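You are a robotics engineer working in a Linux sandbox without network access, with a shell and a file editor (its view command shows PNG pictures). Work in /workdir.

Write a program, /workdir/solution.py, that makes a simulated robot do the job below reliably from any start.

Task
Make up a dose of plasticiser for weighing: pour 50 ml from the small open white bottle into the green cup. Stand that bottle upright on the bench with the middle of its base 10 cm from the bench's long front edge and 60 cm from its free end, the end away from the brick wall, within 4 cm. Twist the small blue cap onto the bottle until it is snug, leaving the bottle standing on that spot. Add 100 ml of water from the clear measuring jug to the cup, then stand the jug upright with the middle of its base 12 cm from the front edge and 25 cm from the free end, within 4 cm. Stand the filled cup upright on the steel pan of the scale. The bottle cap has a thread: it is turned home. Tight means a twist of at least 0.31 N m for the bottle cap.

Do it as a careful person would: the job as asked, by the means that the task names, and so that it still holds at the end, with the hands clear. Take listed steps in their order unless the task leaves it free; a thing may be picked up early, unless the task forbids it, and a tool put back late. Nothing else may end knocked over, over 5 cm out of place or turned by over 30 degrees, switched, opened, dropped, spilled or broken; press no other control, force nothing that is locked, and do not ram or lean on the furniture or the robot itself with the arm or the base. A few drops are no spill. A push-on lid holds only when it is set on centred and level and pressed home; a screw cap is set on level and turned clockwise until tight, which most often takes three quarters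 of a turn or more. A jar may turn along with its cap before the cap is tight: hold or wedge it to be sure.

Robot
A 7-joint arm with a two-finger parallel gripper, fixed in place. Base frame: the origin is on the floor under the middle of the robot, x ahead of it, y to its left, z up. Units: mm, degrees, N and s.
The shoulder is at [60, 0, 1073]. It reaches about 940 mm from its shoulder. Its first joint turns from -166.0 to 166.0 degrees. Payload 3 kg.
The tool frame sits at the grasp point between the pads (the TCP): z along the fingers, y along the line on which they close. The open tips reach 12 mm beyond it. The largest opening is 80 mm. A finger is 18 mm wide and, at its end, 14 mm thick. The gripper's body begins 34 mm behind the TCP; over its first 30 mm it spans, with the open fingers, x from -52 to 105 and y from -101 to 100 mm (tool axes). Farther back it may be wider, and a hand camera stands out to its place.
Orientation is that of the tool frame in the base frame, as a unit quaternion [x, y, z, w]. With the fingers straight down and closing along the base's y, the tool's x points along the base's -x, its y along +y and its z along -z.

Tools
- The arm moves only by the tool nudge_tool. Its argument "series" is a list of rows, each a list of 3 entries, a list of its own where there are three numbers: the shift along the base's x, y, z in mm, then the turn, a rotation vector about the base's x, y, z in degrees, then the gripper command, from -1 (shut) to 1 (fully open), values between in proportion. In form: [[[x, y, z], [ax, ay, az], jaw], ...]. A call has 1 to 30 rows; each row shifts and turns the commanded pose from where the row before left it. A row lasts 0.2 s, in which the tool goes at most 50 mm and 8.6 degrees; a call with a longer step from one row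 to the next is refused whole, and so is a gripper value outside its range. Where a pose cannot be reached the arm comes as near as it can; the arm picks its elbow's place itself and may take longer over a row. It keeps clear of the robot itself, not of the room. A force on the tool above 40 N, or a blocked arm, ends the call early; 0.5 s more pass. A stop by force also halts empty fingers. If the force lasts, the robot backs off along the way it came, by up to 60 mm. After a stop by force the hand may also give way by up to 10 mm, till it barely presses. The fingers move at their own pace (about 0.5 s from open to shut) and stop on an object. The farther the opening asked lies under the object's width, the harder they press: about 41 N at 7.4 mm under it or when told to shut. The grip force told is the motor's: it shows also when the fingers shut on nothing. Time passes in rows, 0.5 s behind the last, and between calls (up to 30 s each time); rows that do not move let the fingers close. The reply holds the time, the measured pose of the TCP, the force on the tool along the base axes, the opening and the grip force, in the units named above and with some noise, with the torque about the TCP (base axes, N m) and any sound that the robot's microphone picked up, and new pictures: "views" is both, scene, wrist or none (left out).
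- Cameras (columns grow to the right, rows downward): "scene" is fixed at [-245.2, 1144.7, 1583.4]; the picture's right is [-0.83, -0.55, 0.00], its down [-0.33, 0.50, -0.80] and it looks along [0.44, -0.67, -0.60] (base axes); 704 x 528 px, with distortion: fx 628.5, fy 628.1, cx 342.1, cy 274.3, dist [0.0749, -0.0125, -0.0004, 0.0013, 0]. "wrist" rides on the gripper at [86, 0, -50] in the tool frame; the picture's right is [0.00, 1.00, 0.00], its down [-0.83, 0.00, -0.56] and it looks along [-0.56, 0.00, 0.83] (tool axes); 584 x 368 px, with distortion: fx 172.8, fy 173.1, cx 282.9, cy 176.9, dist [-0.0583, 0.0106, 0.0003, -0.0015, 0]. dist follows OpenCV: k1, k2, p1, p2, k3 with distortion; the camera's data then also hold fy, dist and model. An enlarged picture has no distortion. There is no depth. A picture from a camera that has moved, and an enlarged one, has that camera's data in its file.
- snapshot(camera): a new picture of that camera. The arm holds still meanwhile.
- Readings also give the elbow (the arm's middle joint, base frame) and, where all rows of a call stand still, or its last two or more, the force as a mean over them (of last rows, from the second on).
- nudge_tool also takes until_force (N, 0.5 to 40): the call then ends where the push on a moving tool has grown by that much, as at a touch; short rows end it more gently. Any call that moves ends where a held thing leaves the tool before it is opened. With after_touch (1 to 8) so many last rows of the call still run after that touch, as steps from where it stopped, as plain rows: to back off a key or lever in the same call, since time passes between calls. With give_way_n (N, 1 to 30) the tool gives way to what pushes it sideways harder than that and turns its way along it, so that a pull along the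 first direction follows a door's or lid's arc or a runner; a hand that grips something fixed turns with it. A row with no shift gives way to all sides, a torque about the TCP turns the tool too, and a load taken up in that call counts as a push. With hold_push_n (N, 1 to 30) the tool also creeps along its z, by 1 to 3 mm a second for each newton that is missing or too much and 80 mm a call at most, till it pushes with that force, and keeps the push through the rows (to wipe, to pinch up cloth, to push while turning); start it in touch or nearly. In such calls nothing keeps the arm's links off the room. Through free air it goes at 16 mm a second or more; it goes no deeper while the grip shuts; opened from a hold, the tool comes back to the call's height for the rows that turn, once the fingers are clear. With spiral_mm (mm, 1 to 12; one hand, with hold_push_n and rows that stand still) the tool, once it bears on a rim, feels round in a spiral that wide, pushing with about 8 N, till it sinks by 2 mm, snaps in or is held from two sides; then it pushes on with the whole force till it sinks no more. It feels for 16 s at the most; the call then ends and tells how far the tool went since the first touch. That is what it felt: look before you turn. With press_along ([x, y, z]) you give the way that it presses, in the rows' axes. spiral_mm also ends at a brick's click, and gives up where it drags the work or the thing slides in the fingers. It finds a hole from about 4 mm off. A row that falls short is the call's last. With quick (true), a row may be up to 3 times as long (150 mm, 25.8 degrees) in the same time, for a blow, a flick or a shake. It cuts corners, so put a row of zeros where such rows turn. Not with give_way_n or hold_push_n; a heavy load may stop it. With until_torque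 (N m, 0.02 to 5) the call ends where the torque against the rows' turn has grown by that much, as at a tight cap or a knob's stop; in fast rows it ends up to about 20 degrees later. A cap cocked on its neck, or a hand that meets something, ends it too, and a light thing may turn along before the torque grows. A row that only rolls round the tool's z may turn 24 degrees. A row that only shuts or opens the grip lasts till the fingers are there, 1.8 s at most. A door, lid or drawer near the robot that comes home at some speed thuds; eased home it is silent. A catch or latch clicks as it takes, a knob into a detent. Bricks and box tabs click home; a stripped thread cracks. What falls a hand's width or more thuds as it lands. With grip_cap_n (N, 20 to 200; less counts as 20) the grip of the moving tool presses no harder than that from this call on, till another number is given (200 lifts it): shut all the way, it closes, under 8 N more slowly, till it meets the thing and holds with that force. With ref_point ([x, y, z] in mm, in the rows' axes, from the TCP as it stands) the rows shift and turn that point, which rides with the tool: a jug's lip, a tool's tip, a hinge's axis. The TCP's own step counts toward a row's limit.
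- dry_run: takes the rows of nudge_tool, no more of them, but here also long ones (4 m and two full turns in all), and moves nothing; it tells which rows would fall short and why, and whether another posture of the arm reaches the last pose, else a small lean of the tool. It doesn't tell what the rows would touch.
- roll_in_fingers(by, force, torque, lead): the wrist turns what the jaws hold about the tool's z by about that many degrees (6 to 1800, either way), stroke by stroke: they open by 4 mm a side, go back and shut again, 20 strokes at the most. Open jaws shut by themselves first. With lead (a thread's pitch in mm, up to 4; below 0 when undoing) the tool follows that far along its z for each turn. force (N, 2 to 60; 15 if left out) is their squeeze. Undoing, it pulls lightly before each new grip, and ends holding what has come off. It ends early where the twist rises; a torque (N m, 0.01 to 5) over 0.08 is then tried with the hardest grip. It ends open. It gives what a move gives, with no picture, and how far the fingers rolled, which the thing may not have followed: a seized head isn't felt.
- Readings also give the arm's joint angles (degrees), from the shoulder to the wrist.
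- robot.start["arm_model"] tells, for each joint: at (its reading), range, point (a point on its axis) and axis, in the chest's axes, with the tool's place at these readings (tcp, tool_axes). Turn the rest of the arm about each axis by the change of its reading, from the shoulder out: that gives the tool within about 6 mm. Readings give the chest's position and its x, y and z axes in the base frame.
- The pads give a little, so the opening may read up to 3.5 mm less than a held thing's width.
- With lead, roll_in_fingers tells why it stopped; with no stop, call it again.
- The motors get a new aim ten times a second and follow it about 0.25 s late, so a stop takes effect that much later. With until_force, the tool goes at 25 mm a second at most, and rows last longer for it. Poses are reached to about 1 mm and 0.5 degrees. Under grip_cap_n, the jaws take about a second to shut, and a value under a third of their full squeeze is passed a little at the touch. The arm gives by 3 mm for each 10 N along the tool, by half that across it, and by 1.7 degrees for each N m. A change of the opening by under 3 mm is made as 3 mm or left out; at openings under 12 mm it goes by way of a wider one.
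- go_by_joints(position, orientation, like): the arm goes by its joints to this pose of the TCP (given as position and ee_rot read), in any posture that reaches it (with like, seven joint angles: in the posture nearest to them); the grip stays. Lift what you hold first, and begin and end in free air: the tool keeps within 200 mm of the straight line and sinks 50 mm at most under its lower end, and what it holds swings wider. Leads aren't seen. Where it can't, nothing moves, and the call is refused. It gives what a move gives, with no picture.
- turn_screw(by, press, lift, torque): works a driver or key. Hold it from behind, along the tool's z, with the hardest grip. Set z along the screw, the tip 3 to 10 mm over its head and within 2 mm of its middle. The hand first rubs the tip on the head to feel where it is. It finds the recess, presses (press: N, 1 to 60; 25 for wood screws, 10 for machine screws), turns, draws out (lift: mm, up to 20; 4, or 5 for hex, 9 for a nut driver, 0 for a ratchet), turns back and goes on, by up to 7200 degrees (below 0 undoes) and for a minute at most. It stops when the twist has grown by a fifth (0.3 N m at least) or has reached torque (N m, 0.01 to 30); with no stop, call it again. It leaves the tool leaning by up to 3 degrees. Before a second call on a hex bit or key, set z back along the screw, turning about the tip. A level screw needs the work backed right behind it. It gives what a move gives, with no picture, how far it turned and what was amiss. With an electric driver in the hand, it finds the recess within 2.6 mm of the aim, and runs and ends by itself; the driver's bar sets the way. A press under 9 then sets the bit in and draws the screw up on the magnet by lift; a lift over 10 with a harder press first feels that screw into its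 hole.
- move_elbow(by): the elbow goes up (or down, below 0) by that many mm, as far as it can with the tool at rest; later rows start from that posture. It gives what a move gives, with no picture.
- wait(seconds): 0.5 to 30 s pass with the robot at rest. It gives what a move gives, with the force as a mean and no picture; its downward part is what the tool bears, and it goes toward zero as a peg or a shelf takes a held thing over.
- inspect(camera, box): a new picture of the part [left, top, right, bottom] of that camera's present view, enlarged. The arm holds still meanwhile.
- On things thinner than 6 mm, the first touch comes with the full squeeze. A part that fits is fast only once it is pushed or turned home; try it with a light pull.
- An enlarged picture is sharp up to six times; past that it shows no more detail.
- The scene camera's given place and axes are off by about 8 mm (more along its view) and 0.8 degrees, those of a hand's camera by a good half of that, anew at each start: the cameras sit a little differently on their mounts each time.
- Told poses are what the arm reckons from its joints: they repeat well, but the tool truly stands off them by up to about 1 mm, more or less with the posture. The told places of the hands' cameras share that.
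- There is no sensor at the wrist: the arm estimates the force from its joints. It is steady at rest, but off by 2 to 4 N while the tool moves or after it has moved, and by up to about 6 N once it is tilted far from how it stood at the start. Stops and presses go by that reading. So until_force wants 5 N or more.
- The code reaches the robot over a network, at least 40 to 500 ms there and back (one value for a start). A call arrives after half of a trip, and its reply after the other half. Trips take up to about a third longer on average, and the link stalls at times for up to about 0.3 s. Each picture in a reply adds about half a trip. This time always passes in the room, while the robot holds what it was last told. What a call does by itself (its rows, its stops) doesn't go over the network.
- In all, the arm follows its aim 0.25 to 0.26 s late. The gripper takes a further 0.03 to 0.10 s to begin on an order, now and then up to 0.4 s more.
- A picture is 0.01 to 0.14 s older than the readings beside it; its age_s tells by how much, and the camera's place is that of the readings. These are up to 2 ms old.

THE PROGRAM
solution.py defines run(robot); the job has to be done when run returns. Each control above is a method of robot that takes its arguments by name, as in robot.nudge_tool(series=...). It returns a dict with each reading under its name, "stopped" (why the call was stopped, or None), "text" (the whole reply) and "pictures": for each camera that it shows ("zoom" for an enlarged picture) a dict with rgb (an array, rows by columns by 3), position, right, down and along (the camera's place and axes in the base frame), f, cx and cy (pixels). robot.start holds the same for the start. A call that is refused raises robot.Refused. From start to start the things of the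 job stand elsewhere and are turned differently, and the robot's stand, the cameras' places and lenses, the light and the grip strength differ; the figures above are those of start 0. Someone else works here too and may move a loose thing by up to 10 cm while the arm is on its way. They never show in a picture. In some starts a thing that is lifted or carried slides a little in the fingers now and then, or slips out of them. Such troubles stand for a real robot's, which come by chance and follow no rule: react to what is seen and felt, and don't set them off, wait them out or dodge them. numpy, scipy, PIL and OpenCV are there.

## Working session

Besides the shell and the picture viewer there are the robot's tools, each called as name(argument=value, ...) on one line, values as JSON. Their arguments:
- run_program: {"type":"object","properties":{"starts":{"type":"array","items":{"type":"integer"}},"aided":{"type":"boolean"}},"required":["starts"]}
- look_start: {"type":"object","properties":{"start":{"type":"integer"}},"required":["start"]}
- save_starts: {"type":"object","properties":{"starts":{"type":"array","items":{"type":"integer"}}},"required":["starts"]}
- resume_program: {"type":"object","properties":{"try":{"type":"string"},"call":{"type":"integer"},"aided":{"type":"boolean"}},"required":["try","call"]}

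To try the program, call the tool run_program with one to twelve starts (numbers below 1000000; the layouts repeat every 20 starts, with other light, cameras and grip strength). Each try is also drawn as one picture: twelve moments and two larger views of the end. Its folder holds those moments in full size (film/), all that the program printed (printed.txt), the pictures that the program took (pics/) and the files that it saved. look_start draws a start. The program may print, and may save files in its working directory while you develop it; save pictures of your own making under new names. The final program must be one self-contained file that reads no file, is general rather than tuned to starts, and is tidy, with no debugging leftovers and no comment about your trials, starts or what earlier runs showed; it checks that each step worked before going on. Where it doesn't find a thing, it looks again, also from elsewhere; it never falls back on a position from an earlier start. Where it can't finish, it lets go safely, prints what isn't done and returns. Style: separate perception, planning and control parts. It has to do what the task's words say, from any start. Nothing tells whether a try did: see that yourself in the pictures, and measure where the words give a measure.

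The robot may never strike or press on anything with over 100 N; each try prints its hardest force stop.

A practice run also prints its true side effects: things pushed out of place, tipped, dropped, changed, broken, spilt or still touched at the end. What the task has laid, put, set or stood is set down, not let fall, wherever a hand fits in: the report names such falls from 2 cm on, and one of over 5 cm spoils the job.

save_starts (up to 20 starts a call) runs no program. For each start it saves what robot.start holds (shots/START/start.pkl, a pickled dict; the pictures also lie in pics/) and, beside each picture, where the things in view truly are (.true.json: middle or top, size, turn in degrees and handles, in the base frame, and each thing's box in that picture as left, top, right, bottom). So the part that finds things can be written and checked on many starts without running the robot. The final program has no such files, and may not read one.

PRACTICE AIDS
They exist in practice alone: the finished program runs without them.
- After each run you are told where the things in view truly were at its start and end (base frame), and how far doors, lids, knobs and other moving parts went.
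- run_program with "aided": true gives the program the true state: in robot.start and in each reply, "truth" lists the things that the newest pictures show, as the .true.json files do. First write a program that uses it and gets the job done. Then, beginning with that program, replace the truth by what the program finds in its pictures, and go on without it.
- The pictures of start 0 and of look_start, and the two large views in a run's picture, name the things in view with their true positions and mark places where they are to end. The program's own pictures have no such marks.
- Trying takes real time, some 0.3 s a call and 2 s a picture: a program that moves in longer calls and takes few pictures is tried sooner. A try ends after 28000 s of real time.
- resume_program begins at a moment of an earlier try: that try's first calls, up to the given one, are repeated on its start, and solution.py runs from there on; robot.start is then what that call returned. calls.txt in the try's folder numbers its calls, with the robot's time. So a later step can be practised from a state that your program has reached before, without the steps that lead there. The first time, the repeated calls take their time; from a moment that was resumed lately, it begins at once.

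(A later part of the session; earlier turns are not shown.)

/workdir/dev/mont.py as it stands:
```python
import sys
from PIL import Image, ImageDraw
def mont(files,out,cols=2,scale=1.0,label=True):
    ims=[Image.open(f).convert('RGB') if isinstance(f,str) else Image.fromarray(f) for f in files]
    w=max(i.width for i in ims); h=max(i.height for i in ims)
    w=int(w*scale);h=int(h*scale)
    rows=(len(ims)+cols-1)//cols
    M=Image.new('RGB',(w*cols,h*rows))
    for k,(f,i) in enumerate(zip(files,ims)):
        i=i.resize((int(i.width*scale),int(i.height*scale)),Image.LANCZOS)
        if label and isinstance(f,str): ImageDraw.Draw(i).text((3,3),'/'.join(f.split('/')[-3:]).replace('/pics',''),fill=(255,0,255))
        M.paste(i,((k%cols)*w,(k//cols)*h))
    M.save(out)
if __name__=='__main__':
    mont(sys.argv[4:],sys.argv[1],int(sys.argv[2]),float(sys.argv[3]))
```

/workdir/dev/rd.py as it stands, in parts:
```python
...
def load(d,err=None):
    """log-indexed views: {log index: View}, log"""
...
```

```bash
cd /workdir; cat dev/tail_log.py; cat runs/027_start21/notes.txt | cut -c1-170
```

```text
import pickle, traceback
np.set_printoptions(precision=2,suppress=True,linewidth=200)
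class Log:
    def __init__(s,robot):
        s._r=robot; s.start=robot.start; s.Refused=robot.Refused; s.log=[('start',{},s._strip(robot.start))]; s.notes=[]
    def _strip(s,r):
        d={k:v for k,v in r.items() if k!='pictures'}
        d['cams']={c:{k:v for k,v in p.items() if k!='rgb'} for c,p in r.get('pictures',{}).items()}
        return d
    def __getattr__(s,n):
        f=getattr(s._r,n)
        def g(**k):
            r=f(**k); s.log.append((n,k,s._strip(r)))
            if r.get('heard'): note('HEARD',r['heard'])
            if r.get('stopped') and 'until_force' not in k: note('STOP',r['stopped'][:90],r.get('force'))
            return r
        return g
_S={}
def note(*a): _S['f'].write(f"{len(_S['r'].log)-1} "+' '.join(str(x) for x in a)+'\n'); _S['f'].flush()
def _wrap(owner,name,after):
    f=owner[name] if isinstance(owner,dict) else getattr(owner,name)
    def g(*a,**k):
        r=f(*a,**k); after(r,*a,**k); return r
    if isinstance(owner,dict): owner[name]=g
    else: setattr(owner,name,g)
_G=globals()
_wrap(_G,'fit_held',lambda r,v,n,t,h,l=None: note('held',n,r[0].round(1),round(r[1],2),round(r[2],2)))
_wrap(_G,'fit_thing',lambda r,v,n,f,yaw=None,reach=6.: note(' fit',n,(r[0]-f)[:2].round(1),round(r[1],1),round(r[2],2)) if v.lens[0,0]>180 and _S['j'].scene.pan is not None else None)
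_wrap(_G,'fit_mouth',lambda r,v,f: note('mouth',r[0][:2],(r[0]-f)[:2],round(r[1],2)))
_wrap(_G,'read_level',lambda r,v,c: note('level',r and round(r,2),r and round(cup_volume(r),1)))
_wrap(Handler,'watch_hold',lambda r,h: note('SLID') if r else None)
_wrap(Handler,'go_to_hover',lambda r,h,p: note('plan',r and (r.grip.name,round(r.merit,2),np.linalg.inv(r.grip.held)[:3,3].round(),r.yaw)))
_wrap(Handler,'close_on',lambda r,h,g,k: (note('close',g.name,r,h.arm.gap,h.arm.reading['gripper_force']),_S.setdefault('held',[]).append((len(_S['r'].log),g.name,g.held))))
_wrap(Doser,'dip',lambda r,d,*a: note('dip',d.name,round(d.tilt,2)))
_wrap(Capper,'turn',lambda r,c,*x,**k: note('twist',x[0],r and round(r,2),c.arm.reading['position'],c.arm.reading['force'],c.arm.reading['wrist_torque'][2],c.arm.reading['joint angles'][6],c.arm.gap))
_wrap(Capper,'seat',lambda r,c,m: note('seated',c.arm.tool[2,3],c.handler.key[:2]-m[:2]))
_wrap(Job,'attempt',lambda r,j,s: note('STEP',r,'t',j.arm.reading['t']))
_wrap(Job,'__init__',lambda r,j,robot: _S.update(j=j))
_run=run
def run(robot):
    robot=Log(robot); _S.update(r=robot,f=open('notes.txt','w'))
    try: _G.get('dev_run',_run)(robot)
    except Exception: print(traceback.format_exc()[-900:])
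    finally:
        pickle.dump(robot.log,open('log.pkl','wb')); j=_S['j']; np.save('mount.npy',j.observer.mount.error)
        pickle.dump(dict(held=_S.get('held'),foot=j.scene.foot,yaw=j.scene.yaw,pan=j.scene.pan,bench=j.scene.bench and (j.scene.bench.frame,j.scene.bench.yaw)),open('state.pkl','wb'))
24  fit bottle [ 0.5 -0.9] 0.0 0.49
25  fit cap [-0.7 -0.1] 0.0 0.75
29  fit cup [8.8 4.7] 0.0 0.83
33  fit bottle [ 0.9 -1.5] 0.0 0.41
42  fit bottle [-0.7  0.1] 0.0 0.91
44  fit bottle [0.1 0.1] 0.0 0.91
49 plan ('bottle', np.float64(0.95), array([-6., -0., 80.]), np.float64(135.0))
51  fit bottle [0.6 0.1] 0.0 0.94
53  fit bottle [-0.4  0.9] 0.0 0.75
57 held bottle [ 1.   1.5 -2.  -0.6] 0.68 0.39
58 close bottle True 69.7 32.7
61  fit cup [ 0.4 -0.5] 0.0 0.8
61 level 5.05 0.0
66 dip bottle 77.75
67 held bottle [0.6 0.  0.4 0. ] 0.61 0.09
68  fit cup [0.1 0.1] 0.0 0.8
68 level 5.05 0.0
73 dip bottle 78.58
74 held bottle [ 0.4  0.  -0.6 -0.2] 0.58 0.06
75  fit cup [0.1 0.1] 0.0 0.8
75 level 5.05 0.0
80 dip bottle 79.5
81 held bottle [-1.4  0.  -0.4 -0.3] 0.6 0.06
82  fit cup [-0.1 -0.3] 0.0 0.8
82 level 5.05 0.0
87 dip bottle 81.05
88 held bottle [-1.   0.  -0.6 -0.2] 0.52 0.14
89  fit cup [0.1 0.4] 0.0 0.79
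89 level 5.05 0.0
94 dip bottle 81.87
95 held bottle [-1.   0.  -0.6 -0.5] 0.59 0.16
96  fit cup [-0.1  0.1] 0.0 0.8
96 level 6.28 5.3
101 dip bottle 81.84
102 held bottle [-1.   0.  -0.6 -0.2] 0.54 0.09
103  fit cup [-0.1  0.1] 0.0 0.8
103 level 6.25 5.2
108 dip bottle 82.31
109 held bottle [-0.6  0.  -0.6  0.3] 0.56 0.27
110  fit cup [ 0.1 -0.2] 0.0 0.8
110 level 6.3 5.4
115 dip bottle 82.92
116 held bottle [-1.4  0.  -0.3  0.6] 0.52 0.25
117  fit cup [-0.2  0.3] 0.0 0.8
117 level 7.09 8.8
122 dip bottle 83.11
123 held bottle [-1.3  0.  -0.6 -0.8] 0.55 0.11
124  fit cup [-0.1  0. ] 0.0 0.8
124 level 6.44 6.0
129 dip bottle 83.84
130 held bottle [-1.4  0.  -0.6 -0.5] 0.57 0.21
131  fit cup [ 0.3 -0.1] 0.0 0.8
131 level 7.92 12.4
136 dip bottle 84.96
137 held bottle [ 0.7  0.  -0.4  1.3] 0.53 0.3
138  fit cup [ 0.  -0.1] 0.0 0.8
138 level 9.53 19.5
143 dip bottle 85.04
144 held bottle [-0.6  0.  -0.3  1.4] 0.55 0.26
145  fit cup [-0.2 -0.2] 0.0 0.8
145 level 11.06 26.4
150 dip bottle 85.07
151 held bottle [-1.4  0.  -0.6  0.6] 0.53 0.25
152  fit cup [0.2 0. ] 0.0 0.8
152 level 11.34 27.6
157 dip bottle 84.85
158 held bottle [-1.2  0.   0.   1.1] 0.53 0.28
159  fit cup [-0.3 -0.1] 0.0 0.8
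159 level 10.31 23.0
164 dip bottle 86.85
165 held bottle [-1.4  0.  -0.4  1.3] 0.53 0.31
166  fit cup [0.2 0.4] 0.0 0.8
166 level 13.26 36.3
171 dip bottle 86.99
172 held bottle [-1.2  0.   0.   1.3] 0.51 0.28
173  fit cup [ 0.3 -0.2] 0.0 0.81
173 level 15.59 47.1
178 dip bottle 86.85
179 held bottle [-1.5  0.  -0.3  0.6] 0.52 0.26
180  fit cup [-0.1  0.1] 0.0 0.8
180 level 16.03 49.1
185 dip bottle 86.96
186 held bottle [-1.7  0.  -0.6  1.4] 0.51 0.34
187  fit cup [0.  0.1] 0.0 0.8
187 level 16.07 49.3
192 dip bottle 90.25
193 held bottle [-1.7  0.  -0.6  0.6] 0.51 0.27
194  fit cup [-0.1  0.1] 0.0 0.82
194 level 23.5 85.1
199 dip bottle 89.86
200 held bottle [-1.2  0.   0.   1.9] 0.52 0.3
201  fit cup [-0.3 -0.1] 0.0 0.8
201 level 23.53 85.3
206 dip bottle 89.92
207 held bottle [-1.   0.  -0.6  1.4] 0.53 0.3
208  fit cup [0.2 0.1] 0.0 0.8
208 level 23.57 85.4
213 dip bottle 90.06
214 held bottle [-1.2  0.   0.   1.9] 0.54 0.32
215  fit cup [ 0.1 -0.1] 0.0 0.8
215 level 23.62 85.7
220 dip bottle 94.14
221 held bottle [-2.2  0.   0.4  1.9] 0.48 0.26
222  fit cup [-0.4 -0.2] 0.0 0.8
222 level 30.95 123.1
227 dip bottle 93.94
228 held bottle [-1.8  0.   0.4  2.2] 0.51 0.27
228 SLID
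230  fit cup [0.5 0. ] 0.0 0.81
230 level 32.05 128.9
235 dip bottle 92.87
236 held bottle [-2.2  0.  -0.3  2. ] 0.48 0.04
237  fit cup [0.  0.1] 0.0 0.81
237 level 33.93 138.9
242 dip bottle 92.96
243 held bottle [-1.8  0.   0.4  2.5] 0.49 0.02
244  fit cup [-0.3 -0.4] 0.0 0.81
244 level 34.01 139.3
246 held bottle [-2.8  0.  -1.7 -0.6] 0.55 0.17
246 SLID
248 held bottle [-2.2  0.  -1.7 -0.6] 0.53 0.14
254  fit bottle [-5.2  4.2] 0.0 0.86
257  fit cap [-4.7  0.7] 0.0 0.84
260 plan ('cap', np.float64(1.0), array([ 0., -0., 14.]), np.float64(165.0))
262  fit cap [-0.6  1. ] 0.0 0.68
264  fit cap [-0.9  0. ] 0.0 0.55
272 held cap [-2.4  0.9  2.   0.5] 0.89 0.4
273 close cap True 36.6 32.9
277 mouth [444.49 360.79] [-0.73  0.1 ] 0.85
279 mouth [446.34 360.31] [ 1.12 -0.38] 0.74
280 held cap [-0.7  0.   1.4 -1.4] 0.62 0.2
286 seated 1018.7 [0. 0.]
294 twist 70.0 1.2 [445.9, 361.5, 1010.6] [-0.7, -0.8, 9.7] 0.03 -79.8 36.8
295 twist 70.0 0.7 [446.9, 361.1, 1009.9] [2.0, 0.3, 9.7] 0.21 -9.3 36.6
296 twist 70.0 1.0 [446.3, 360.7, 1008.9] [2.4, -2.4, 10.9] 0.04 60.7 36.6
304 twist 70.0 1.2 [446.7, 360.0, 1010.5] [-0.5, -1.0, 7.0] 0.12 -79.9 36.8
306 twist 70.0 -0.1 [446.4, 361.1, 1010.6] [-0.1, 0.7, 13.2] 0.16 -10.2 36.6
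307 twist 70.0 0.1 [447.2, 361.0, 1010.5] [0.5, -0.3, 16.2] 0.24 60.0 36.6
313 twist 4.0 0.1 [446.4, 361.0, 1011.6] [1.8, 0.3, -0.6] 0.21 -145.4 36.8
314 twist 4.0 0.1 [446.5, 360.9, 1011.5] [1.8, 0.9, -1.4] 0.15 -141.0 36.8
315 twist 4.0 -0.1 [446.9, 360.7, 1011.6] [2.0, 1.4, -1.3] 0.09 -137.7 36.8
316 twist 4.0 -0.1 [446.9, 360.5, 1011.7] [2.3, 1.1, -1.8] 0.01 -133.6 36.8
317 twist 4.0 0.0 [446.9, 360.9, 1011.7] [1.7, 1.0, -2.5] 0.0 -129.3 36.8
318 twist 4.0 0.0 [447.1, 360.8, 1011.7] [1.1, 0.7, -1.6] 0.08 -125.5 36.8
319 twist 4.0 -0.1 [447.2, 360.5, 1011.8] [1.1, 0.9, -2.0] 0.05 -121.4 36.8
320 twist 4.0 0.1 [446.5, 360.4, 1011.7] [0.8, 0.6, -1.6] 0.09 -117.4 36.8
321 twist 4.0 -0.1 [446.7, 360.6, 1011.8] [0.0, -0.2, -0.6] 0.12 -113.4 36.8
322 twist 4.0 0.0 [446.8, 360.4, 1011.8] [0.4, 0.4, -1.4] 0.06 -109.5 36.8
323 twist 4.0 0.0 [447.0, 361.0, 1011.8] [0.9, 0.3, -1.7] -0.04 -105.5 36.8
324 twist 4.0 0.0 [446.9, 360.9, 1011.8] [0.7, 0.7, -1.8] -0.02 -101.6 36.8
325 twist 4.0 0.0 [447.0, 360.5, 1011.8] [1.0, 0.5, -0.3] 0.01 -97.8 36.8
326 twist 4.0 0.0 [447.1, 360.3, 1011.8] [0.5, 0.7, -1.0] -0.02 -93.6 36.8
332 twist 4.0 0.3 [449.2, 362.2, 1008.9] [-2.4, -1.5, 36.1] 0.31 -90.1 36.8
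333 twist 4.0 0.0 [449.1, 362.5, 1008.9] [-2.3, -0.3, 36.0] 0.44 -86.1 36.8
334 twist 4.0 0.0 [448.9, 363.3, 1008.9] [-0.9, 1.8, 32.7] 0.46 -82.2 36.8
335 STOP stopped in row 3: the force on the tool passed its limit at 41 N (the readings are from af [0.8, -1.1, -0.3]
344 twist 4.0 0.1 [450.3, 364.5, 1008.3] [2.0, 1.5, 37.9] 0.4 -78.3 36.8
345 twist 4.0 0.1 [450.5, 364.6, 1008.2] [1.1, 1.8, 37.5] 0.37 -74.3 36.8
346 STOP stopped in row 2: the force on the tool passed its limit at 42 N (the readings are from af [-1.9, 0.1, 2.6]
346 twist 4.0 None [451.1, 365.6, 1008.7] [-1.9, 0.1, 2.6] 0.01 -69.7 36.8
352 twist 4.0 0.1 [451.1, 366.5, 1007.8] [-2.1, 0.1, 35.9] 0.32 -65.9 37.0
353 twist 4.0 0.1 [451.5, 366.6, 1007.7] [0.2, 0.1, 36.3] 0.38 -61.4 37.0
354 twist 4.0 0.0 [451.5, 366.6, 1007.7] [0.7, -0.6, 36.0] 0.43 -57.0 37.0
355 twist 4.0 0.0 [451.4, 366.6, 1007.7] [0.3, -0.2, 36.0] 0.47 -52.8 37.0
356 twist 4.0 0.1 [451.8, 366.6, 1007.6] [0.8, 0.8, 36.5] 0.29 -48.5 37.0
357 twist 4.0 0.0 [451.9, 366.8, 1007.6] [0.4, 0.2, 36.5] 0.42 -44.6 37.0
358 twist 4.0 0.0 [451.9, 366.8, 1007.6] [1.3, 1.3, 35.7] 0.38 -40.5 37.0
359 twist 4.0 0.0 [452.1, 366.8, 1007.6] [1.4, 0.5, 36.3] 0.5 -36.1 37.0
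360 twist 4.0 0.0 [452.1, 367.0, 1007.6] [2.1, 0.9, 36.0] 0.49 -31.8 37.0
361 twist 4.0 0.0 [452.3, 366.8, 1007.6] [2.9, 2.0, 35.6] 0.52 -27.5 37.0
362 twist 4.0 0.0 [452.4, 367.1, 1007.6] [1.9, 0.7, 35.9] 0.58 -23.5 37.0
363 twist 4.0 0.0 [452.5, 367.1, 1007.6] [1.8, -1.4, 37.2] 0.58 -19.1 37.0
364 twist 4.0 0.0 [452.3, 367.0, 1007.6] [2.0, -0.4, 36.8] 0.4 -14.9 37.0
370  fit cap [ 9. -6.] 0.0 0.13
372  fit cap [-0.2 -0.8] 0.0 0.83
372 STEP 0.40 N m, 14 mm off t 855.1
```

```bash
cd /workdir; ls runs/027_start21/pics | tr '\n' ' '; cat src/26_close.py; cat src/40_control.py
```

```text
000_scene.json 000_scene.png 000_wrist.json 000_wrist.png 002_wrist.json 002_wrist.png 003_zoom.json 003_zoom.png 004_zoom.json 004_zoom.png 005_wrist.json 005_wrist.png 008_zoom.json 008_zoom.png 009_wrist.json 009_wrist.png 010_zoom.json 010_zoom.png 014_wrist.json 014_wrist.png 016_wrist.json 016_wrist.png 021_wrist.json 021_wrist.png 026_zoom.json 026_zoom.png 027_wrist.json 027_wrist.png 028_zoom.json 028_zoom.png 030_zoom.json 030_zoom.png 032_zoom.json 032_zoom.png 033_wrist.json 033_wrist.png 034_zoom.json 034_zoom.png 038_wrist.json 038_wrist.png 039_zoom.json 039_zoom.png 044_wrist.json 044_wrist.png 049_wrist.json 049_wrist.png 050_zoom.json 050_zoom.png 053_zoom.json 053_zoom.png 054_wrist.json 054_wrist.png 062_zoom.json 062_zoom.png 064_zoom.json 064_zoom.png 069_wrist.json 069_wrist.png 074_zoom.json 074_zoom.png 082_wrist.json 082_wrist.png 083_zoom.json 083_zoom.png 092_wrist.json 092_wrist.png 093_zoom.json 093_zoom.png 101_wrist.json 101_wrist.png 102_zoom.json 102_zoom.png 110_wrist.json 110_wrist.png 111_zoom.json 111_zoom.png 119_wrist.json 119_wrist.png 120_zoom.json 120_zoom.png 128_wrist.json 128_wrist.png 129_zoom.json 129_zoom.png 137_wrist.json 137_wrist.png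 138_zoom.json 138_zoom.png 145_wrist.json 145_wrist.png 146_zoom.json 146_zoom.png 153_wrist.json 153_wrist.png 154_zoom.json 154_zoom.png 162_wrist.json 162_wrist.png 163_zoom.json 163_zoom.png 170_wrist.json 170_wrist.png 171_zoom.json 171_zoom.png 177_wrist.json 177_wrist.png 178_zoom.json 178_zoom.png 185_wrist.json 185_wrist.png 186_zoom.json 186_zoom.png 194_wrist.json 194_wrist.png 195_zoom.json 195_zoom.png 202_wrist.json 202_wrist.png 203_zoom.json 203_zoom.png 209_wrist.json 209_wrist.png 210_zoom.json 210_zoom.png 217_wrist.json 217_wrist.png 218_zoom.json 218_zoom.png 226_wrist.json 226_wrist.png 227_zoom.json 227_zoom.png 233_wrist.json 233_wrist.png 234_zoom.json 234_zoom.png 241_wrist.json 241_wrist.png 242_zoom.json 242_zoom.png 249_wrist.json 249_wrist.png 250_zoom.json 250_zoom.png 257_wrist.json 257_wrist.png 258_zoom.json 258_zoom.png 264_wrist.json 264_wrist.png 265_zoom.json 265_zoom.png 272_wrist.json 272_wrist.png 274_zoom.json 274_zoom.png 280_wrist.json 280_wrist.png 281_zoom.json 281_zoom.png 288_wrist.json 288_wrist.png 289_zoom.json 289_zoom.png 291_wrist.json 291_wrist.png 293_wrist.json 293_wrist.png 300_zoom.json 300_zoom.png 303_zoom.json 303_zoom.png 304_wrist.json 304_wrist.png 308_zoom.json 308_zoom.png 310_zoom.json 310_zoom.png 318_zoom.json 318_zoom.png 324_zoom.json 324_zoom.png 326_zoom.json 326_zoom.png 327_zoom.json 327_zoom.png 420_zoom.json 420_zoom.png 421_wrist.json 421_wrist.png 422_zoom.json 422_zoom.png 

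# ---- close looks: what the hand holds, the bottle's mouth, the level in the cup

CUP_FLOOR = 5.05                    # the height from which the level counts
CUP_INNER = (36.9, 0.153)           # the inner radius there, and its growth with height


def mouth_edges():
    ring = circle(1.0, 72)
    return [Edge("light", (MOUTH_RADIUS - 1.0) * ring + HEIGHT["bottle"] * UP, -ring, 0.5)]


def fit_mouth(view, foot):
    """The bottle's foot as its mouth shows it, and the support for that."""
    key, rating = np.r_[foot, 0.0, 0.0], 0.0
    for width, step, count in ((1.2, 0.8, 7), (0.6, 0.25, 3)):
        key, rating = best_of(lambda keys: support(view, mouth_edges(), stance(keys), width),
                              key, [step, step, 0, 0, 0], count, 2)
    return key[:3], rating


def slid(slides, held):
    """Poses in the tool after slides on the pads: shifts along x, y and z and a turn about y."""
    slides = np.atleast_2d(slides)
    frames = np.tile(np.eye(4), (len(slides), 1, 1))
    frames[:, :3, :3] = Rotation.from_rotvec(slides[:, 3:] * [0.0, 1.0, 0.0], degrees=True).as_matrix()
    frames[:, :3, 3] = slides[:, :3]
    return frames @ held


def fit_held(view, name, tool, held, last=None):
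    """How a held thing has slid from a pose in the tool: (slide, support, gain in support over the last slide).

    With no last slide the thing has only just been gripped, and the fit is a fine one. Later it may have
    gone any way along the pads but in toward the palm.
    """
    fresh = last is None
    last = np.zeros(4) if fresh else last

    def rater(near, scale):
        contour = contour_of(name, eye_in(tool @ slid(near, held)[0], view), in_hand=True)
        return lambda tried: (support(view, [contour], tool @ slid(tried, held), scale, 0.3)
                              - 0.005 * np.linalg.norm((tried - last) * [1.0, 2.0, 1.0, 0.6], axis=1)
                              - 0.05 * np.maximum(-tried[:, 2] - (3.0 if fresh else 1.0), 0.0))

    found = [last]
    if not fresh:
        found.append(best_of(rater(last, 6.0), last + [0.0, 0.0, 8.0, 0.0], [2.5, 0.0, 2.0, 2.5], 5, 1)[0])
    for scale, steps in ((2.5, [1.0, 0.6 * fresh, 1.0, 0.8]), (1.2, [0.35, 0.3 * fresh, 0.35, 0.3])):
        found = [best_of(rater(each, scale), each, steps, 2, 1)[0] for each in found]
    ratings = [float(rater(each, 1.2)(each[None])[0]) for each in found + [last]]
    best = int(np.argmax(ratings[:-1]))
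    return found[best], ratings[best], ratings[best] - ratings[-1]


def cup_volume(level):
    depth = max(level - CUP_FLOOR, 0.0)
    low, high = CUP_INNER[0], CUP_INNER[0] + CUP_INNER[1] * depth
    return np.pi * depth * (low * low + low * high + high * high) / 3000.0


def steps_in(chart, places, span):
    """For each column of a chart, where its steepest rise lies, and whether that is a clear one."""
    rise = np.nan_to_num(chart[2 * span:] - chart[:-2 * span])
    near = np.abs(np.arange(len(rise))[:, None] - rise.argmax(0)) < 2 * span
    weights = np.maximum(rise - 0.6 * rise.max(0), 0.0) * near
    return places[span:-span] @ weights / np.maximum(weights.sum(0), 1e-9), rise.max(0) > 0.15


def read_level(view, cup):
    """How high the liquid stands on the cup's far wall, measured from the rim there; None if that doesn't show."""
    away = bearing(cup - view.eye)
    ways, offsets = heading(away + np.arange(-75.0, 75.1, 2.5)), np.arange(-4.0, 4.0, 0.1)
    rim = cup + (OUTLINE["cup"][-1, 0] + offsets)[:, None, None] * ways + HEIGHT["cup"] * UP
    offsets, clear = steps_in(-view.sample("green", rim), offsets, 8)
    if clear.mean() < 0.4:
        return None
    shift = least_squares(lambda shift: ways[clear, :2] @ shift - offsets[clear], np.zeros(2), loss="cauchy", f_scale=0.2).x
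    ways, heights = heading(away + np.arange(-50.0, 50.1, 2.0)), np.arange(CUP_FLOOR - 6.0, 70.0, 0.1)
    radii = CUP_INNER[0] + CUP_INNER[1] * (heights - CUP_FLOOR)
    wall = view.sample("green", cup + np.r_[shift, 0.0] + radii[:, None, None] * ways + heights[:, None, None] * UP)
    wall = wall[:, np.isfinite(wall).all(0)]
    if wall.shape[1] < 0.4 * len(ways):
        return None
    levels, clear = steps_in(wall, heights, 15)
    return float(np.median(levels[clear])) if clear.mean() > 0.4 else CUP_FLOOR


# ======================================================================================
# Control
# ======================================================================================

OPEN = 80.0
SHUT = 0.0


class Arm:
    """Moves the tool along paths and keeps track of the commanded pose."""

    def __init__(self, robot):
        self.robot = robot
        self.reading = robot.start
        self.aim = self.tool
        self.opening = robot.start["finger_gap"] if robot.start["gripper_force"] < 5.0 else SHUT

    @property
    def tool(self):
        return pose(self.reading["position"], Rotation.from_quat(self.reading["ee_rot"]).as_rotvec(degrees=True))

    @property
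    def joints(self):
        return np.radians(self.reading["joint angles"])

    @property
    def gap(self):
        return self.reading["finger_gap"]

    @property
    def push(self):
        """How hard the tool presses down."""
        return self.reading["force"][2]

    def call(self, control, **arguments):
        try:
            self.reading = getattr(self.robot, control)(**arguments)
        except self.robot.Refused as refusal:
            raise Trouble(f"a move was refused ({refusal})") from refusal

    def send(self, poses, **options):
        """One row for each pose. Gives why the call ended early, or None."""
        jaw = float(np.clip(self.opening / 40.0 - 1.0, -1.0, 1.0))
        before = np.concatenate([self.aim[None], poses[:-1]])
        shifts, turns = poses[:, :3, 3] - before[:, :3, 3], turn_between(before, poses)
        rows = [[shift.round(3).tolist(), turn.round(3).tolist(), jaw] for shift, turn in zip(shifts, turns)]
        self.call("nudge_tool", series=rows, **options)
        cut = self.reading["stopped"] or ("out of reach" if "out of reach" in self.reading["text"] else None)
        self.aim = self.tool if cut else poses[-1].copy()
        return cut

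    def glide(self, path, speed=150.0, turn_speed=30.0):
        """Follow a path with a soft start and stop."""
        path = np.concatenate([self.aim[None], np.reshape(path, (-1, 4, 4))])
        spans = np.maximum(np.linalg.norm(np.diff(path[:, :3, 3], axis=0), axis=1) / speed,
                           np.linalg.norm(turn_between(path[:-1], path[1:]), axis=1) / turn_speed)
        clock = np.concatenate([[0.0], np.cumsum(spans + 1e-6)])
        calls = int(np.ceil(clock[-1] / 5.4))
        count = int(np.ceil(clock[-1] / calls / 0.2)) + (2 if clock[-1] > 0.3 else 0)
        weights = np.minimum(1.0, np.minimum(np.arange(1, count + 1), np.arange(count, 0, -1)) / 3.0)
        for call in range(calls):
            times = (call + np.cumsum(weights) / weights.sum()) * clock[-1] / calls
            place = np.interp(times, clock, np.arange(len(path)))
            piece = np.minimum(place.astype(int), len(path) - 2)
            cut = self.send(blend(path[piece], path[piece + 1], place - piece))
            if cut:
                raise Trouble(f"a move was cut short ({cut})")

    def shift(self, offset, speed=100.0):
        self.glide(pose(offset) @ self.aim, speed)

    def press(self, offset, force=6.0, step=2.0):
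        """Creep along an offset until the tool meets something; tells whether it did."""
        count = int(np.clip(np.ceil(np.linalg.norm(offset) / step), 1, 30))
        path = blend(self.aim, pose(offset) @ self.aim, np.arange(1, count + 1) / count)
        return self.send(path, until_force=force) is not None

    def bear_down(self, force, slack=2.0):
        """Press down with this force, giving way to the side; tells whether the tool does."""
        for _ in range(10):
            if abs(force - self.push) < slack:
                return True
            aside = np.r_[self.reading["force"][:2], 0.0]
            step = 0.15 * aside * (np.linalg.norm(aside) > 2.5) - np.clip(0.37 * (force - self.push), -12.0, 7.0) * UP
            self.send(np.stack([pose(step) @ self.aim] * 5))
        return False

    def twist(self, angle, drop=0.0, step=8.0):
        """Turn the tool clockwise about the vertical while it sinks. Gives why that ended early, or None."""
        count = int(np.ceil(abs(angle) / step))
        centre = self.aim[:3, 3]
        return self.send(np.array([pose(centre - share * drop * UP, -share * angle * UP) @ pose(-centre) @ self.aim
                                   for share in np.arange(1, count + 1) / count]))

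    def grip(self, opening):
        self.opening = opening
        self.send(np.stack([self.aim] * 2))

    def swing(self, way):
        """Go by the joints through these postures, in hops short enough to stay on the planned way."""
        for end in way:
            start = self.joints
            hops = int(np.ceil(np.abs(end - start).max() / np.radians(70.0) + 1e-6))
            for hop in range(1, hops + 1):
                joints = start + (end - start) * hop / hops
                target = chain(joints)[0, 7]
                self.call("go_by_joints", position=target[:3, 3].tolist(), like=np.degrees(joints).tolist(),
                          orientation=Rotation.from_matrix(target[:3, :3]).as_quat().tolist())
                self.aim = self.tool
                if self.reading["stopped"]:
                    raise Trouble(f"a move was cut short ({self.reading['stopped']})")

    def rest(self, seconds):
        self.call("wait", seconds=float(seconds))
```

```bash
cd /workdir; python3 dev/mont.py /tmp/m.png 4 0.55 runs/027_start21/pics/{111,120,138,146,154,163,171,178,186,195,203,210}_zoom.png; python3 - <<'E'
import pickle
L=pickle.load(open('/workdir/runs/027_start21/log.pkl','rb'))
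for i in range(136,160): print(i,L[i][0],round(L[i][2]['t'],1), len(L[i][1].get('series',[])))
E
```

```text
136 nudge_tool 322.6 22Traceback (most recent call last):
  File "<stdin>", line 3, in <module>
KeyError: 't'
```

View /tmp/m.png

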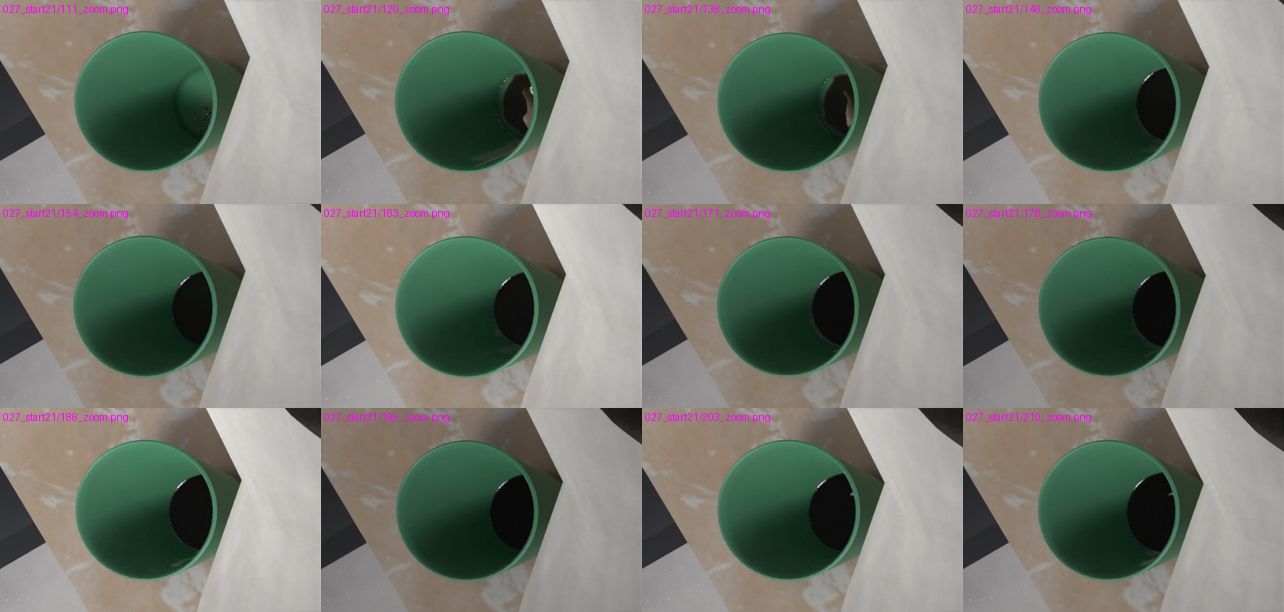

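```bash
cd /workdir; python3 - <<'E'
import cv2, numpy as np
ims=[]
for n in (146,154,163,171,178,186,195,203):
    im=cv2.imread(f'runs/027_start21/pics/{n}_zoom.png')
    c=im[100:270,280:420]
    c=np.clip(c.astype(float)*2.2,0,255).astype(np.uint8)
    c=cv2.resize(c,None,fx=2.4,fy=2.4,interpolation=cv2.INTER_CUBIC)
    cv2.putText(c,str(n),(5,20),0,0.7,(255,0,255),2)
    ims.append(c)
cv2.imwrite('/tmp/m.png',np.vstack([np.hstack(ims[:4]),np.hstack(ims[4:])]))
E
```

```text
(no output)
```

View /tmp/m.png

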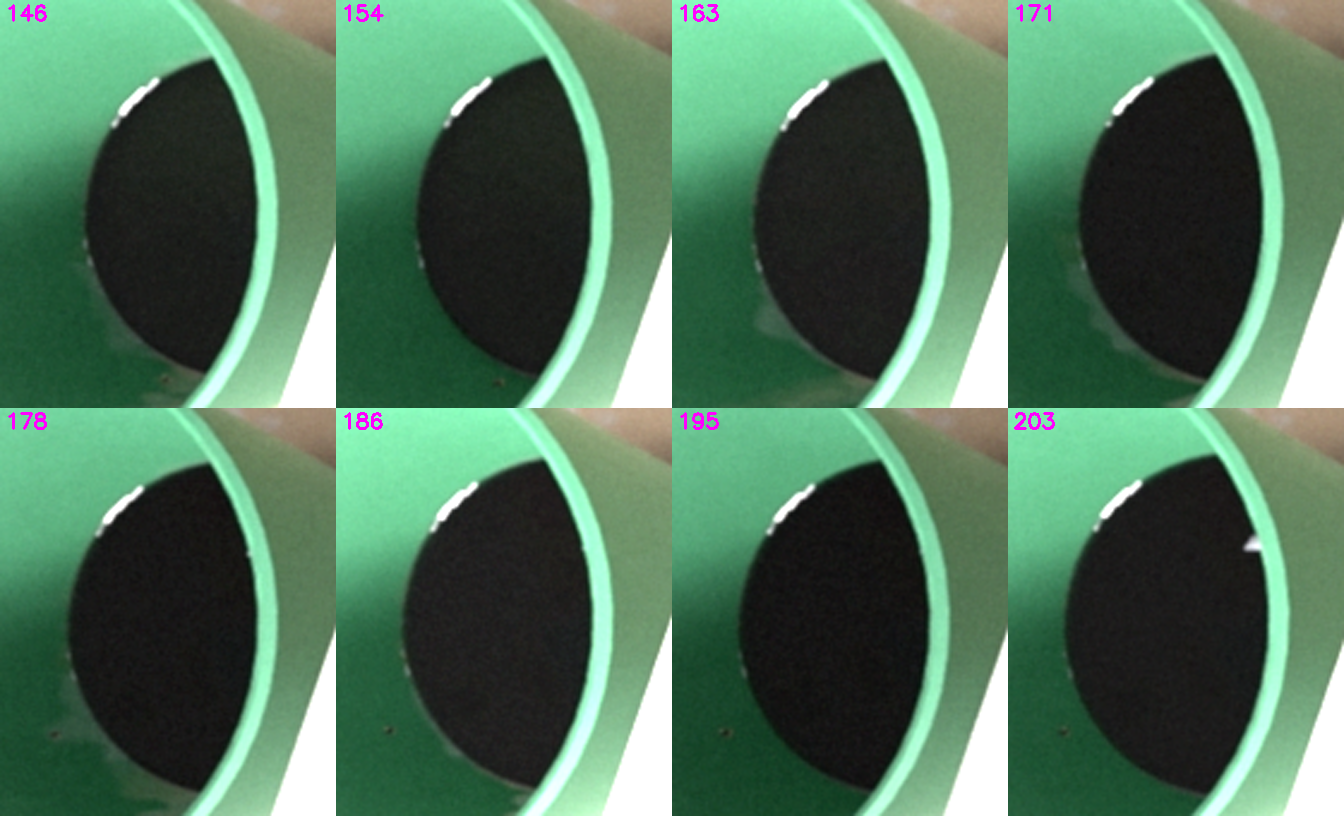

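```bash
cd /workdir; cat src/20_view.py | sed -n 1,110p; cat dev/rd.py; sed -n 1,12p dev/plot.py
```

```text
# ======================================================================================
# Perception
# ======================================================================================

OFF_PICTURE = -100.0
FINGER_DISTANCE = 85.0              # from the hand's camera: nearer things are not hidden by the hand


class View:
    """A picture with its camera. The pictures of the hand's camera share one mount correction."""

    def __init__(self, picture, mount=None, tool=None, gap=0.0):
        self.told = aimed_pose(picture["position"], picture["along"], np.array(picture["right"], float))
        self.mount = mount
        self.lens = np.array([[picture["f"], 0.0, picture["cx"]],
                              [0.0, picture.get("fy", picture["f"]), picture["cy"]], [0.0, 0.0, 1.0]])
        self.dist = np.array(picture.get("dist", np.zeros(5)), float)
        self.levels = np.log(cv2.GaussianBlur(picture["rgb"].astype(np.float32), (0, 0), 0.7) + 8.0)
        self.flows = {}
        levels = self.levels.copy()
        self.hidden = np.zeros(levels.shape[:2], bool) if tool is None else self.hand_mask(levels.shape, tool, gap)
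        levels[self.hidden] = np.nan
        red, green, blue = np.moveaxis(levels, 2, 0)
        self.channels = {"light": (red + green + blue) / 3.0, "pale": blue, "tan": red - blue,
                         "white": 2.0 * blue - red,
                         "green": np.minimum(green - red, 2.0 * (green - blue) + 0.3),
                         "blue": np.minimum(blue - red, 2.0 * (blue - green) + 0.1)}

    @property
    def frame(self):
        return self.told if self.mount is None else self.told @ self.mount.correction

    @property
    def eye(self):
        return self.frame[:3, 3]

    @property
    def doubt(self):
        """How far off, in mm, an edge may show as long as the camera's mount is not known."""
        return 0.0 if self.mount is not None and self.mount.links else 3.5

    def grain(self, point):
        """How many mm a pixel spans at a point."""
        return float(np.linalg.norm(point - self.eye)) / self.lens[0, 0]

    def hand_mask(self, shape, tool, gap):
        """The pixels that the fingers and the palm may cover."""
        columns, rows = np.meshgrid(np.arange(0, shape[1], 4) + 1.5, np.arange(0, shape[0], 4) + 1.5)
        camera = np.linalg.inv(tool) @ self.told
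        rays = self.bearings(np.dstack([columns, rows])) @ camera[:3, :3].T
        hit = np.zeros(rows.shape, bool)
        for side in (-1.0, 1.0):
            for low, high in (((-14, gap / 2 - 5, -18), (15, gap / 2 + 22, 17)),
                              ((-16, gap / 2 - 3, -50), (18, gap / 2 + 32, -12)),
                              ((-35, 0, -110), (37, 110, -35))):
                spans = (np.array([low, high]) * [1.0, side, 1.0] - camera[:3, 3])[:, None, None] / (rays + 1e-9)
                hit |= np.maximum(spans.min(0).max(-1), 0.0) < spans.max(0).min(-1)
        return np.kron(hit, np.ones((4, 4), bool))[:shape[0], :shape[1]]

    def without(self, mask):
        """This view with some pixels blanked out."""
        view = copy.copy(self)
        view.hidden = self.hidden | (mask > 0)
        view.channels = {key: np.where(view.hidden, np.nan, channel) for key, channel in self.channels.items()}
        return view

    def without_green(self):
        return self.without(cv2.dilate((self.channels["green"] > 0.22).astype(np.uint8), np.ones((7, 7), np.uint8)))

    def without_thing(self, name, frame):
        """This view but for where a thing in this pose shows."""
        mask = np.zeros(self.hidden.shape, np.uint8)
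        rings = [self.project(carried(frame, circle(radius + 2.0, 36) + height * UP)) for radius, height in OUTLINE[name]]
        for pair in zip(rings, rings[1:]):
            pixels = np.vstack(pair)
            pixels = pixels[(pixels != OFF_PICTURE).any(1)]
            if len(pixels) > 2:
                cv2.fillConvexPoly(mask, cv2.convexHull(pixels.round().astype(np.int32)), 1)
        return self.without(mask)

    def bearings(self, pixels):
        """Rays through pixels in the camera's own axes."""
        flat = cv2.undistortPoints(np.reshape(pixels, (-1, 1, 2)).astype(float), self.lens, self.dist)
        return np.column_stack([flat[:, 0], np.ones(len(flat))]).reshape(np.shape(pixels)[:-1] + (3,))

    def project(self, points):
        local = (points - self.eye) @ self.frame[:3, :3]
        depth = np.maximum(local[..., 2], 1e-3)
        x, y = local[..., 0] / depth, local[..., 1] / depth
        r2 = np.minimum(x * x + y * y, 6.0)
        k1, k2, p1, p2, k3 = self.dist
        gain = 1.0 + r2 * (k1 + r2 * (k2 + r2 * k3))
        x, y = (x * gain + 2 * p1 * x * y + p2 * (r2 + 2 * x * x), y * gain + p1 * (r2 + 2 * y * y) + 2 * p2 * x * y)
        pixels = np.stack([x, y], -1) * np.diag(self.lens)[:2] + self.lens[:2, 2]
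        return np.where((r2 < 6.0)[..., None] & (local[..., 2:] > 1.0), pixels, OFF_PICTURE)

    def sample(self, channel, points):
        """A channel's values where these points show; NaN where they don't."""
        pixels = self.project(points)
        return map_coordinates(self.channels[channel], [pixels[..., 1], pixels[..., 0]], order=1, cval=np.nan)

    def flow(self, scale):
        """The way of the brightness changes round each pixel, as cosine and sine of twice its angle."""
        if scale not in self.flows:
            levels = cv2.GaussianBlur(self.levels, (0, 0), 0.57)
            across, down = cv2.Sobel(levels, -1, 1, 0, scale=0.125), cv2.Sobel(levels, -1, 0, 1, scale=0.125)
            xx, yy, xy = (across * across).mean(2), (down * down).mean(2), (across * down).mean(2)
            self.flows[scale] = [cv2.GaussianBlur(part / (xx + yy + 0.012 ** 2), (0, 0), scale)
from data import *
def load(d,err=None):
    """log-indexed views: {log index: View}, log"""
    L=pickle.load(open(d+'/log.pkl','rb')); files=sorted(glob.glob(d+'/pics/*.png'))
    m=Mount()
    if err is not None: m.error=np.array(err,float); m.correction=pose(m.error[:3],m.error[3:])
    out={}; k=0; last=None
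    class Lazy:
        def __init__(s,f,p,r): s.f,s.p,s.r=f,p,r
        def get(s):
            p=dict(s.p); p['rgb']=np.array(Image.open(s.f).convert('RGB'))
            v=View(p,m,tool_of(s.r),s.r['finger_gap']); v.rgb=p['rgb']; v.file=s.f; v.tool=tool_of(s.r); v.reading=s.r; return v
    for i,(n,kw,r) in enumerate(L):
        if 'position' in r: last=r
        for c in sorted(r['cams']):
            f=files[k]; k+=1
            if c!='scene': out[i]=Lazy(f,r['cams'][c],last)
    return out,L,m
def draw(v,pts,img=None,col=(255,0,0),scale=2):
    if img is None: img=cv2.resize(v.rgb,None,fx=scale,fy=scale,interpolation=cv2.INTER_CUBIC)
    px=(v.project(np.asarray(pts))+0.5)*scale-0.5
    for x,y in px.reshape(-1,2): cv2.circle(img,(int(round(x)),int(round(y))),1,col,-1)
    return img
def save(img,f): Image.fromarray(img).save(f)
import numpy as np, cv2
COL=[(0,0,0),(220,0,0),(0,150,0),(0,0,220),(200,120,0),(160,0,160),(0,160,160),(120,120,120)]
def plot(curves,xl,yl,size=(260,260),xs=5,ys=0.2,title=''):
    im=np.full((size[1],size[0],3),255,np.uint8)
    X=lambda x:(np.asarray(x)-xl[0])/(xl[1]-xl[0])*size[0]; Y=lambda y:size[1]-(np.asarray(y)-yl[0])/(yl[1]-yl[0])*size[1]
    for x in np.arange(np.ceil(xl[0]/xs)*xs,xl[1],xs): cv2.line(im,(int(X(x)),0),(int(X(x)),size[1]),(220,220,220)); cv2.putText(im,f'{x:g}',(int(X(x)),size[1]-3),0,0.33,(0,0,0))
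    for y in np.arange(np.ceil(yl[0]/ys)*ys,yl[1],ys): cv2.line(im,(0,int(Y(y))),(size[0],int(Y(y))),(220,220,220)); cv2.putText(im,f'{round(y,3):g}',(0,int(Y(y))),0,0.33,(0,0,0))
    for k,(x,y) in enumerate(curves):
        x,y=np.asarray(x,float),np.asarray(y,float); ok=np.isfinite(y); cv2.polylines(im,[np.c_[X(x[ok]),Y(y[ok])].astype(np.int32)],False,COL[k%8],1,cv2.LINE_AA)
    cv2.putText(im,title,(30,12),0,0.42,(0,0,0)); cv2.rectangle(im,(0,0),(size[0]-1,size[1]-1),(0,0,0)); return im
```

```bash
cd /workdir; cat src/45_observer.py; ls runs | tr '\n' ' '
```

```text
class Observer:
    """Takes the hand's camera to where it can see, and keeps the scene up to date."""

    LOOK_HEIGHT = 370.0
    ALONG_THE_BENCH = (250.0, 500.0, 750.0, 1000.0)

    def __init__(self, arm, planner):
        self.arm, self.planner, self.scene = arm, planner, planner.scene
        self.mount = Mount()
        self.camera = self.view_of(arm.robot.start["pictures"]["wrist"])
        self.in_tool = np.linalg.inv(arm.tool) @ self.camera.told
        self.yaws = []

    def view_of(self, picture):
        return View(picture, self.mount, self.arm.tool, self.arm.gap)

    def wide(self):
        return self.view_of(self.arm.robot.snapshot(camera="wrist")["pictures"]["wrist"])

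    def enlarged(self, low, high):
        size = np.array(self.camera.hidden.shape[::-1])
        half = np.clip((np.clip(high, 0, size) - np.clip(low, 0, size)) / 2.0, size / 12.0, size / 2.0)
        middle = np.clip((np.clip(high, 0, size) + np.clip(low, 0, size)) / 2.0, half, size - half)
        box = np.round(np.r_[middle - half, middle + half]).astype(int).tolist()
        return self.view_of(self.arm.robot.inspect(camera="wrist", box=box)["pictures"]["zoom"])

    def doubled(self):
        """The middle of the picture, twice as large."""
        size = np.array(self.camera.hidden.shape[::-1])
        return self.enlarged(size * 0.24, size * 0.74)

    def close_up(self, points):
        self.camera.told = self.arm.tool @ self.in_tool
        pixels = self.camera.project(points)
        return self.enlarged(pixels.min(0) - 4.0, pixels.max(0) + 4.0)

    def close_up_of(self, name, foot, margin=16.0):
        extra = 40.0 * (name == "jug")
        return self.close_up(np.vstack([foot + circle(radius + margin + extra * (height > 0.0), 12) + height * UP
                                        for radius, height in OUTLINE[name]]))

    def go_to_view(self, camera, target):
        """Aim the camera at a target, turned otherwise than for the last looks; tells whether it could."""
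        way = self.planner.way_to_view(self.arm.joints, camera, target, self.arm.gap, self.yaws[-3:])
        if way is not None:
            self.arm.swing(way)
            self.yaws.append(bearing((self.arm.tool @ self.in_tool)[:3, 1]))
        return way is not None

    def go_over(self, place, height=LOOK_HEIGHT):
        """Look down on a place, from nearer to the robot if it must be."""
        inward = heading(bearing(ARM_FOOT - place))
        return any(self.go_to_view(place + (height + rise) * UP + back * inward, place)
                   for rise, back in ((0.0, 0.0), (0.0, 90.0), (60.0, -60.0), (0.0, 180.0)))

    # ---- the things of the job

    def face(self, name):
        """What a thing is told by, and how high over its foot that is: a capped bottle by its cap."""
        return ("cap", CAP_HOME * UP) if name == "bottle" and self.scene.capped else (name, 0.0 * UP)

    def confirm(self, name, foot, yaw=None, reach=8.0, held=None, strictness=1.0):
        """Take a close look where a thing should stand and note it if it does. Gives that picture, or None."""
        shape, rise = self.face(name)
        view = self.close_up_of(shape, foot + rise)
        if held is not None:
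            view = view.without_thing(*held)
        foot, yaw, rating = fit_thing(view, shape, foot + rise, yaw, reach)
        if rating < strictness * LEAST_SUPPORT[shape] or (shape == "bottle" and not has_dark_mouth(view, foot)):
            return None
        self.scene.foot[name], self.scene.yaw[name] = foot - rise, yaw
        return view

    def spot(self, name, view=None, held=None):
        """Seek a thing from where the arm is; tells whether it was seen."""
        scene = self.scene
        if name in scene.foot and self.confirm(name, scene.foot[name], held=held):
            return True
        view = view or self.wide()
        if held is not None:
            view = view.without_thing(*held)
        shape, rise = self.face(name)
        level = scene.foot[name][2] if name in scene.foot else BENCH_Z
        frame = pose(rise + (level - BENCH_Z) * UP) @ (scene.bench.frame if scene.bench else pose(BENCH_Z * UP))
        x, y, _ = eye_in(frame, view)
        ys = np.arange(10.0, 340.0, 2.0) if scene.bench and level < PAN_Z else np.arange(y - 350.0, y + 350.0, 2.0)
        found = likely_feet(view, shape, frame, np.arange(x - 350.0, x + 350.0, 2.0), ys)
        return any(self.confirm(name, foot - rise, reach=12.0, held=held)
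                   for foot, _, rating in found if rating > 0.6 * LEAST_SUPPORT[shape])

    def locate(self, name):
        """Find a thing from above: where it was last seen, else anywhere along the bench."""
        scene = self.scene
        places = [scene.bench.point(u, 140.0) for u in self.ALONG_THE_BENCH]
        if name in scene.foot:
            places = [scene.foot[name]] + sorted(places, key=lambda place: np.linalg.norm(place - scene.foot[name]))
        for place in places:
            if self.go_over(place) and self.spot(name):
                if np.linalg.norm(scene.foot[name] - place) < 60.0 or not self.go_over(scene.foot[name]) or self.spot(name):
                    return scene.foot[name]
        raise Trouble(f"the {name} is not to be seen")

    def check_others(self, name=None, held=None):
        """Follow up the other things in view that no longer stand where they stood."""
        view = self.wide() if held is None else self.wide().without_thing(*held)
        for other, foot in list(self.scene.foot.items()):
            shape, rise = self.face(other)
            shows = np.isfinite(view.sample("light", foot + rise + circle(40.0, 8) + HEIGHT[shape] * UP)).all()
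            if other != name and shows:
                if fit_thing(view, shape, foot + rise, self.scene.yaw.get(other))[2] < 0.8 * LEAST_SUPPORT[shape]:
                    self.spot(other, view, held)

    # ---- the first look round

    def find_cup(self):
        """Bring the camera over the cup, led by the start pictures or else by a look round."""
        level, span = pose(BENCH_Z * UP), np.arange(-900.0, 1000.0, 6.0)
        found = [each for view in (View(self.arm.robot.start["pictures"]["scene"]), self.camera)
                 for each in likely_feet(view, "cup", level, span, span)]
        places = [foot for foot, _, rating in sorted(found, key=lambda each: -each[2])[:2] if rating > 0.4]
        around = bearing(self.arm.tool[:3, 3] - ARM_FOOT) + np.array([0.0, 50.0, -50.0, 100.0, -100.0])
        places += list(ARM_FOOT * [1.0, 1.0, 0.0] + BENCH_Z * UP + 430.0 * heading(around))
        for place in places:
            if self.go_over(place, 420.0) and self.spot("cup"):
                if np.linalg.norm(self.scene.foot["cup"] - place) < 100.0 or self.go_over(self.scene.foot["cup"], 420.0):
                    return
        raise Trouble("the cup is not to be seen")

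    def find_bench(self):
        """Find the front edge from over the cup and follow it to the free end. Gives the pictures taken."""
        cup, views = self.scene.foot["cup"], []
        for _ in range(3):
            views += [self.doubled(), self.wide()]
            bench, rating = find_front(views[-1], cup)
            if rating > 0.4:
                break
            self.go_over(cup, 450.0)
        else:
            raise Trouble("the bench's front edge is not to be seen")
        self.scene.bench = Bench(bench.point(-900.0, 0.0), bench.yaw)
        for along in (-260.0, -400.0, -150.0, -520.0):
            if self.go_over(bench.point(along, 140.0), 390.0):
                views += [self.doubled(), self.wide()]
                corner, rating = find_corner(views[-1:], bench)
                if rating > 0.53:
                    self.scene.bench = corner
                    return views
        raise Trouble("the bench's free end is not to be seen")

    def find_pan(self):
        bench = self.scene.bench
        for u, v, height in ((340.0, 260.0, 430.0), (450.0, 290.0, 440.0), (260.0, 230.0, 470.0)):
            if self.go_to_view(bench.point(u, v, height), bench.point(u, 520.0, PAN_Z - BENCH_Z)):
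                pan, rating = find_pan([self.wide()], bench)
                if rating > 0.6:
                    self.scene.pan = pan
                    return
        raise Trouble("the scale's pan is not to be seen")

    def survey(self):
        """Find the bench, the pan and all things of the job, and learn how the camera sits."""
        scene = self.scene
        self.find_cup()
        views = self.find_bench()
        self.mount.learn(views[::2], scene.bench)
        self.spot("jug", views[-1])
        self.find_pan()
        for u, height in ((760.0, 390.0), (580.0, 310.0)):
            if self.go_over(scene.bench.point(u, 130.0), height):
                views += [self.doubled(), self.wide()]
                self.mount.learn(views[-2:-1], scene.bench)
                for name in ("bottle", "cap"):
                    if name not in scene.foot:
                        self.spot(name, views[-1])
        scene.bench = refit_bench(views[1::2], scene.bench)
        self.spot("cup", views[-1])
        for name in ("jug", "cap", "bottle"):
            if name not in scene.foot:
                self.locate(name)
002_start0 003_start0 004_start0 005_start0 006_start0 007_start0 008_start0 008_start5 009_start5 010_start5 011_start5 013_start24 013_start35 014_start21 014_start22 014_start23 014_start26 014_start27 014_start29 014_start31 014_start32 014_start38 014_start39 015_start21 015_start26 016_start21 016_start24 016_start26 017_start26 017_start5 018_start5 019_start21 019_start26 020_start21 021_start21 022_start26 023_start6 024_start6 025_start7 026_start10 026_start4 027_start21 
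```

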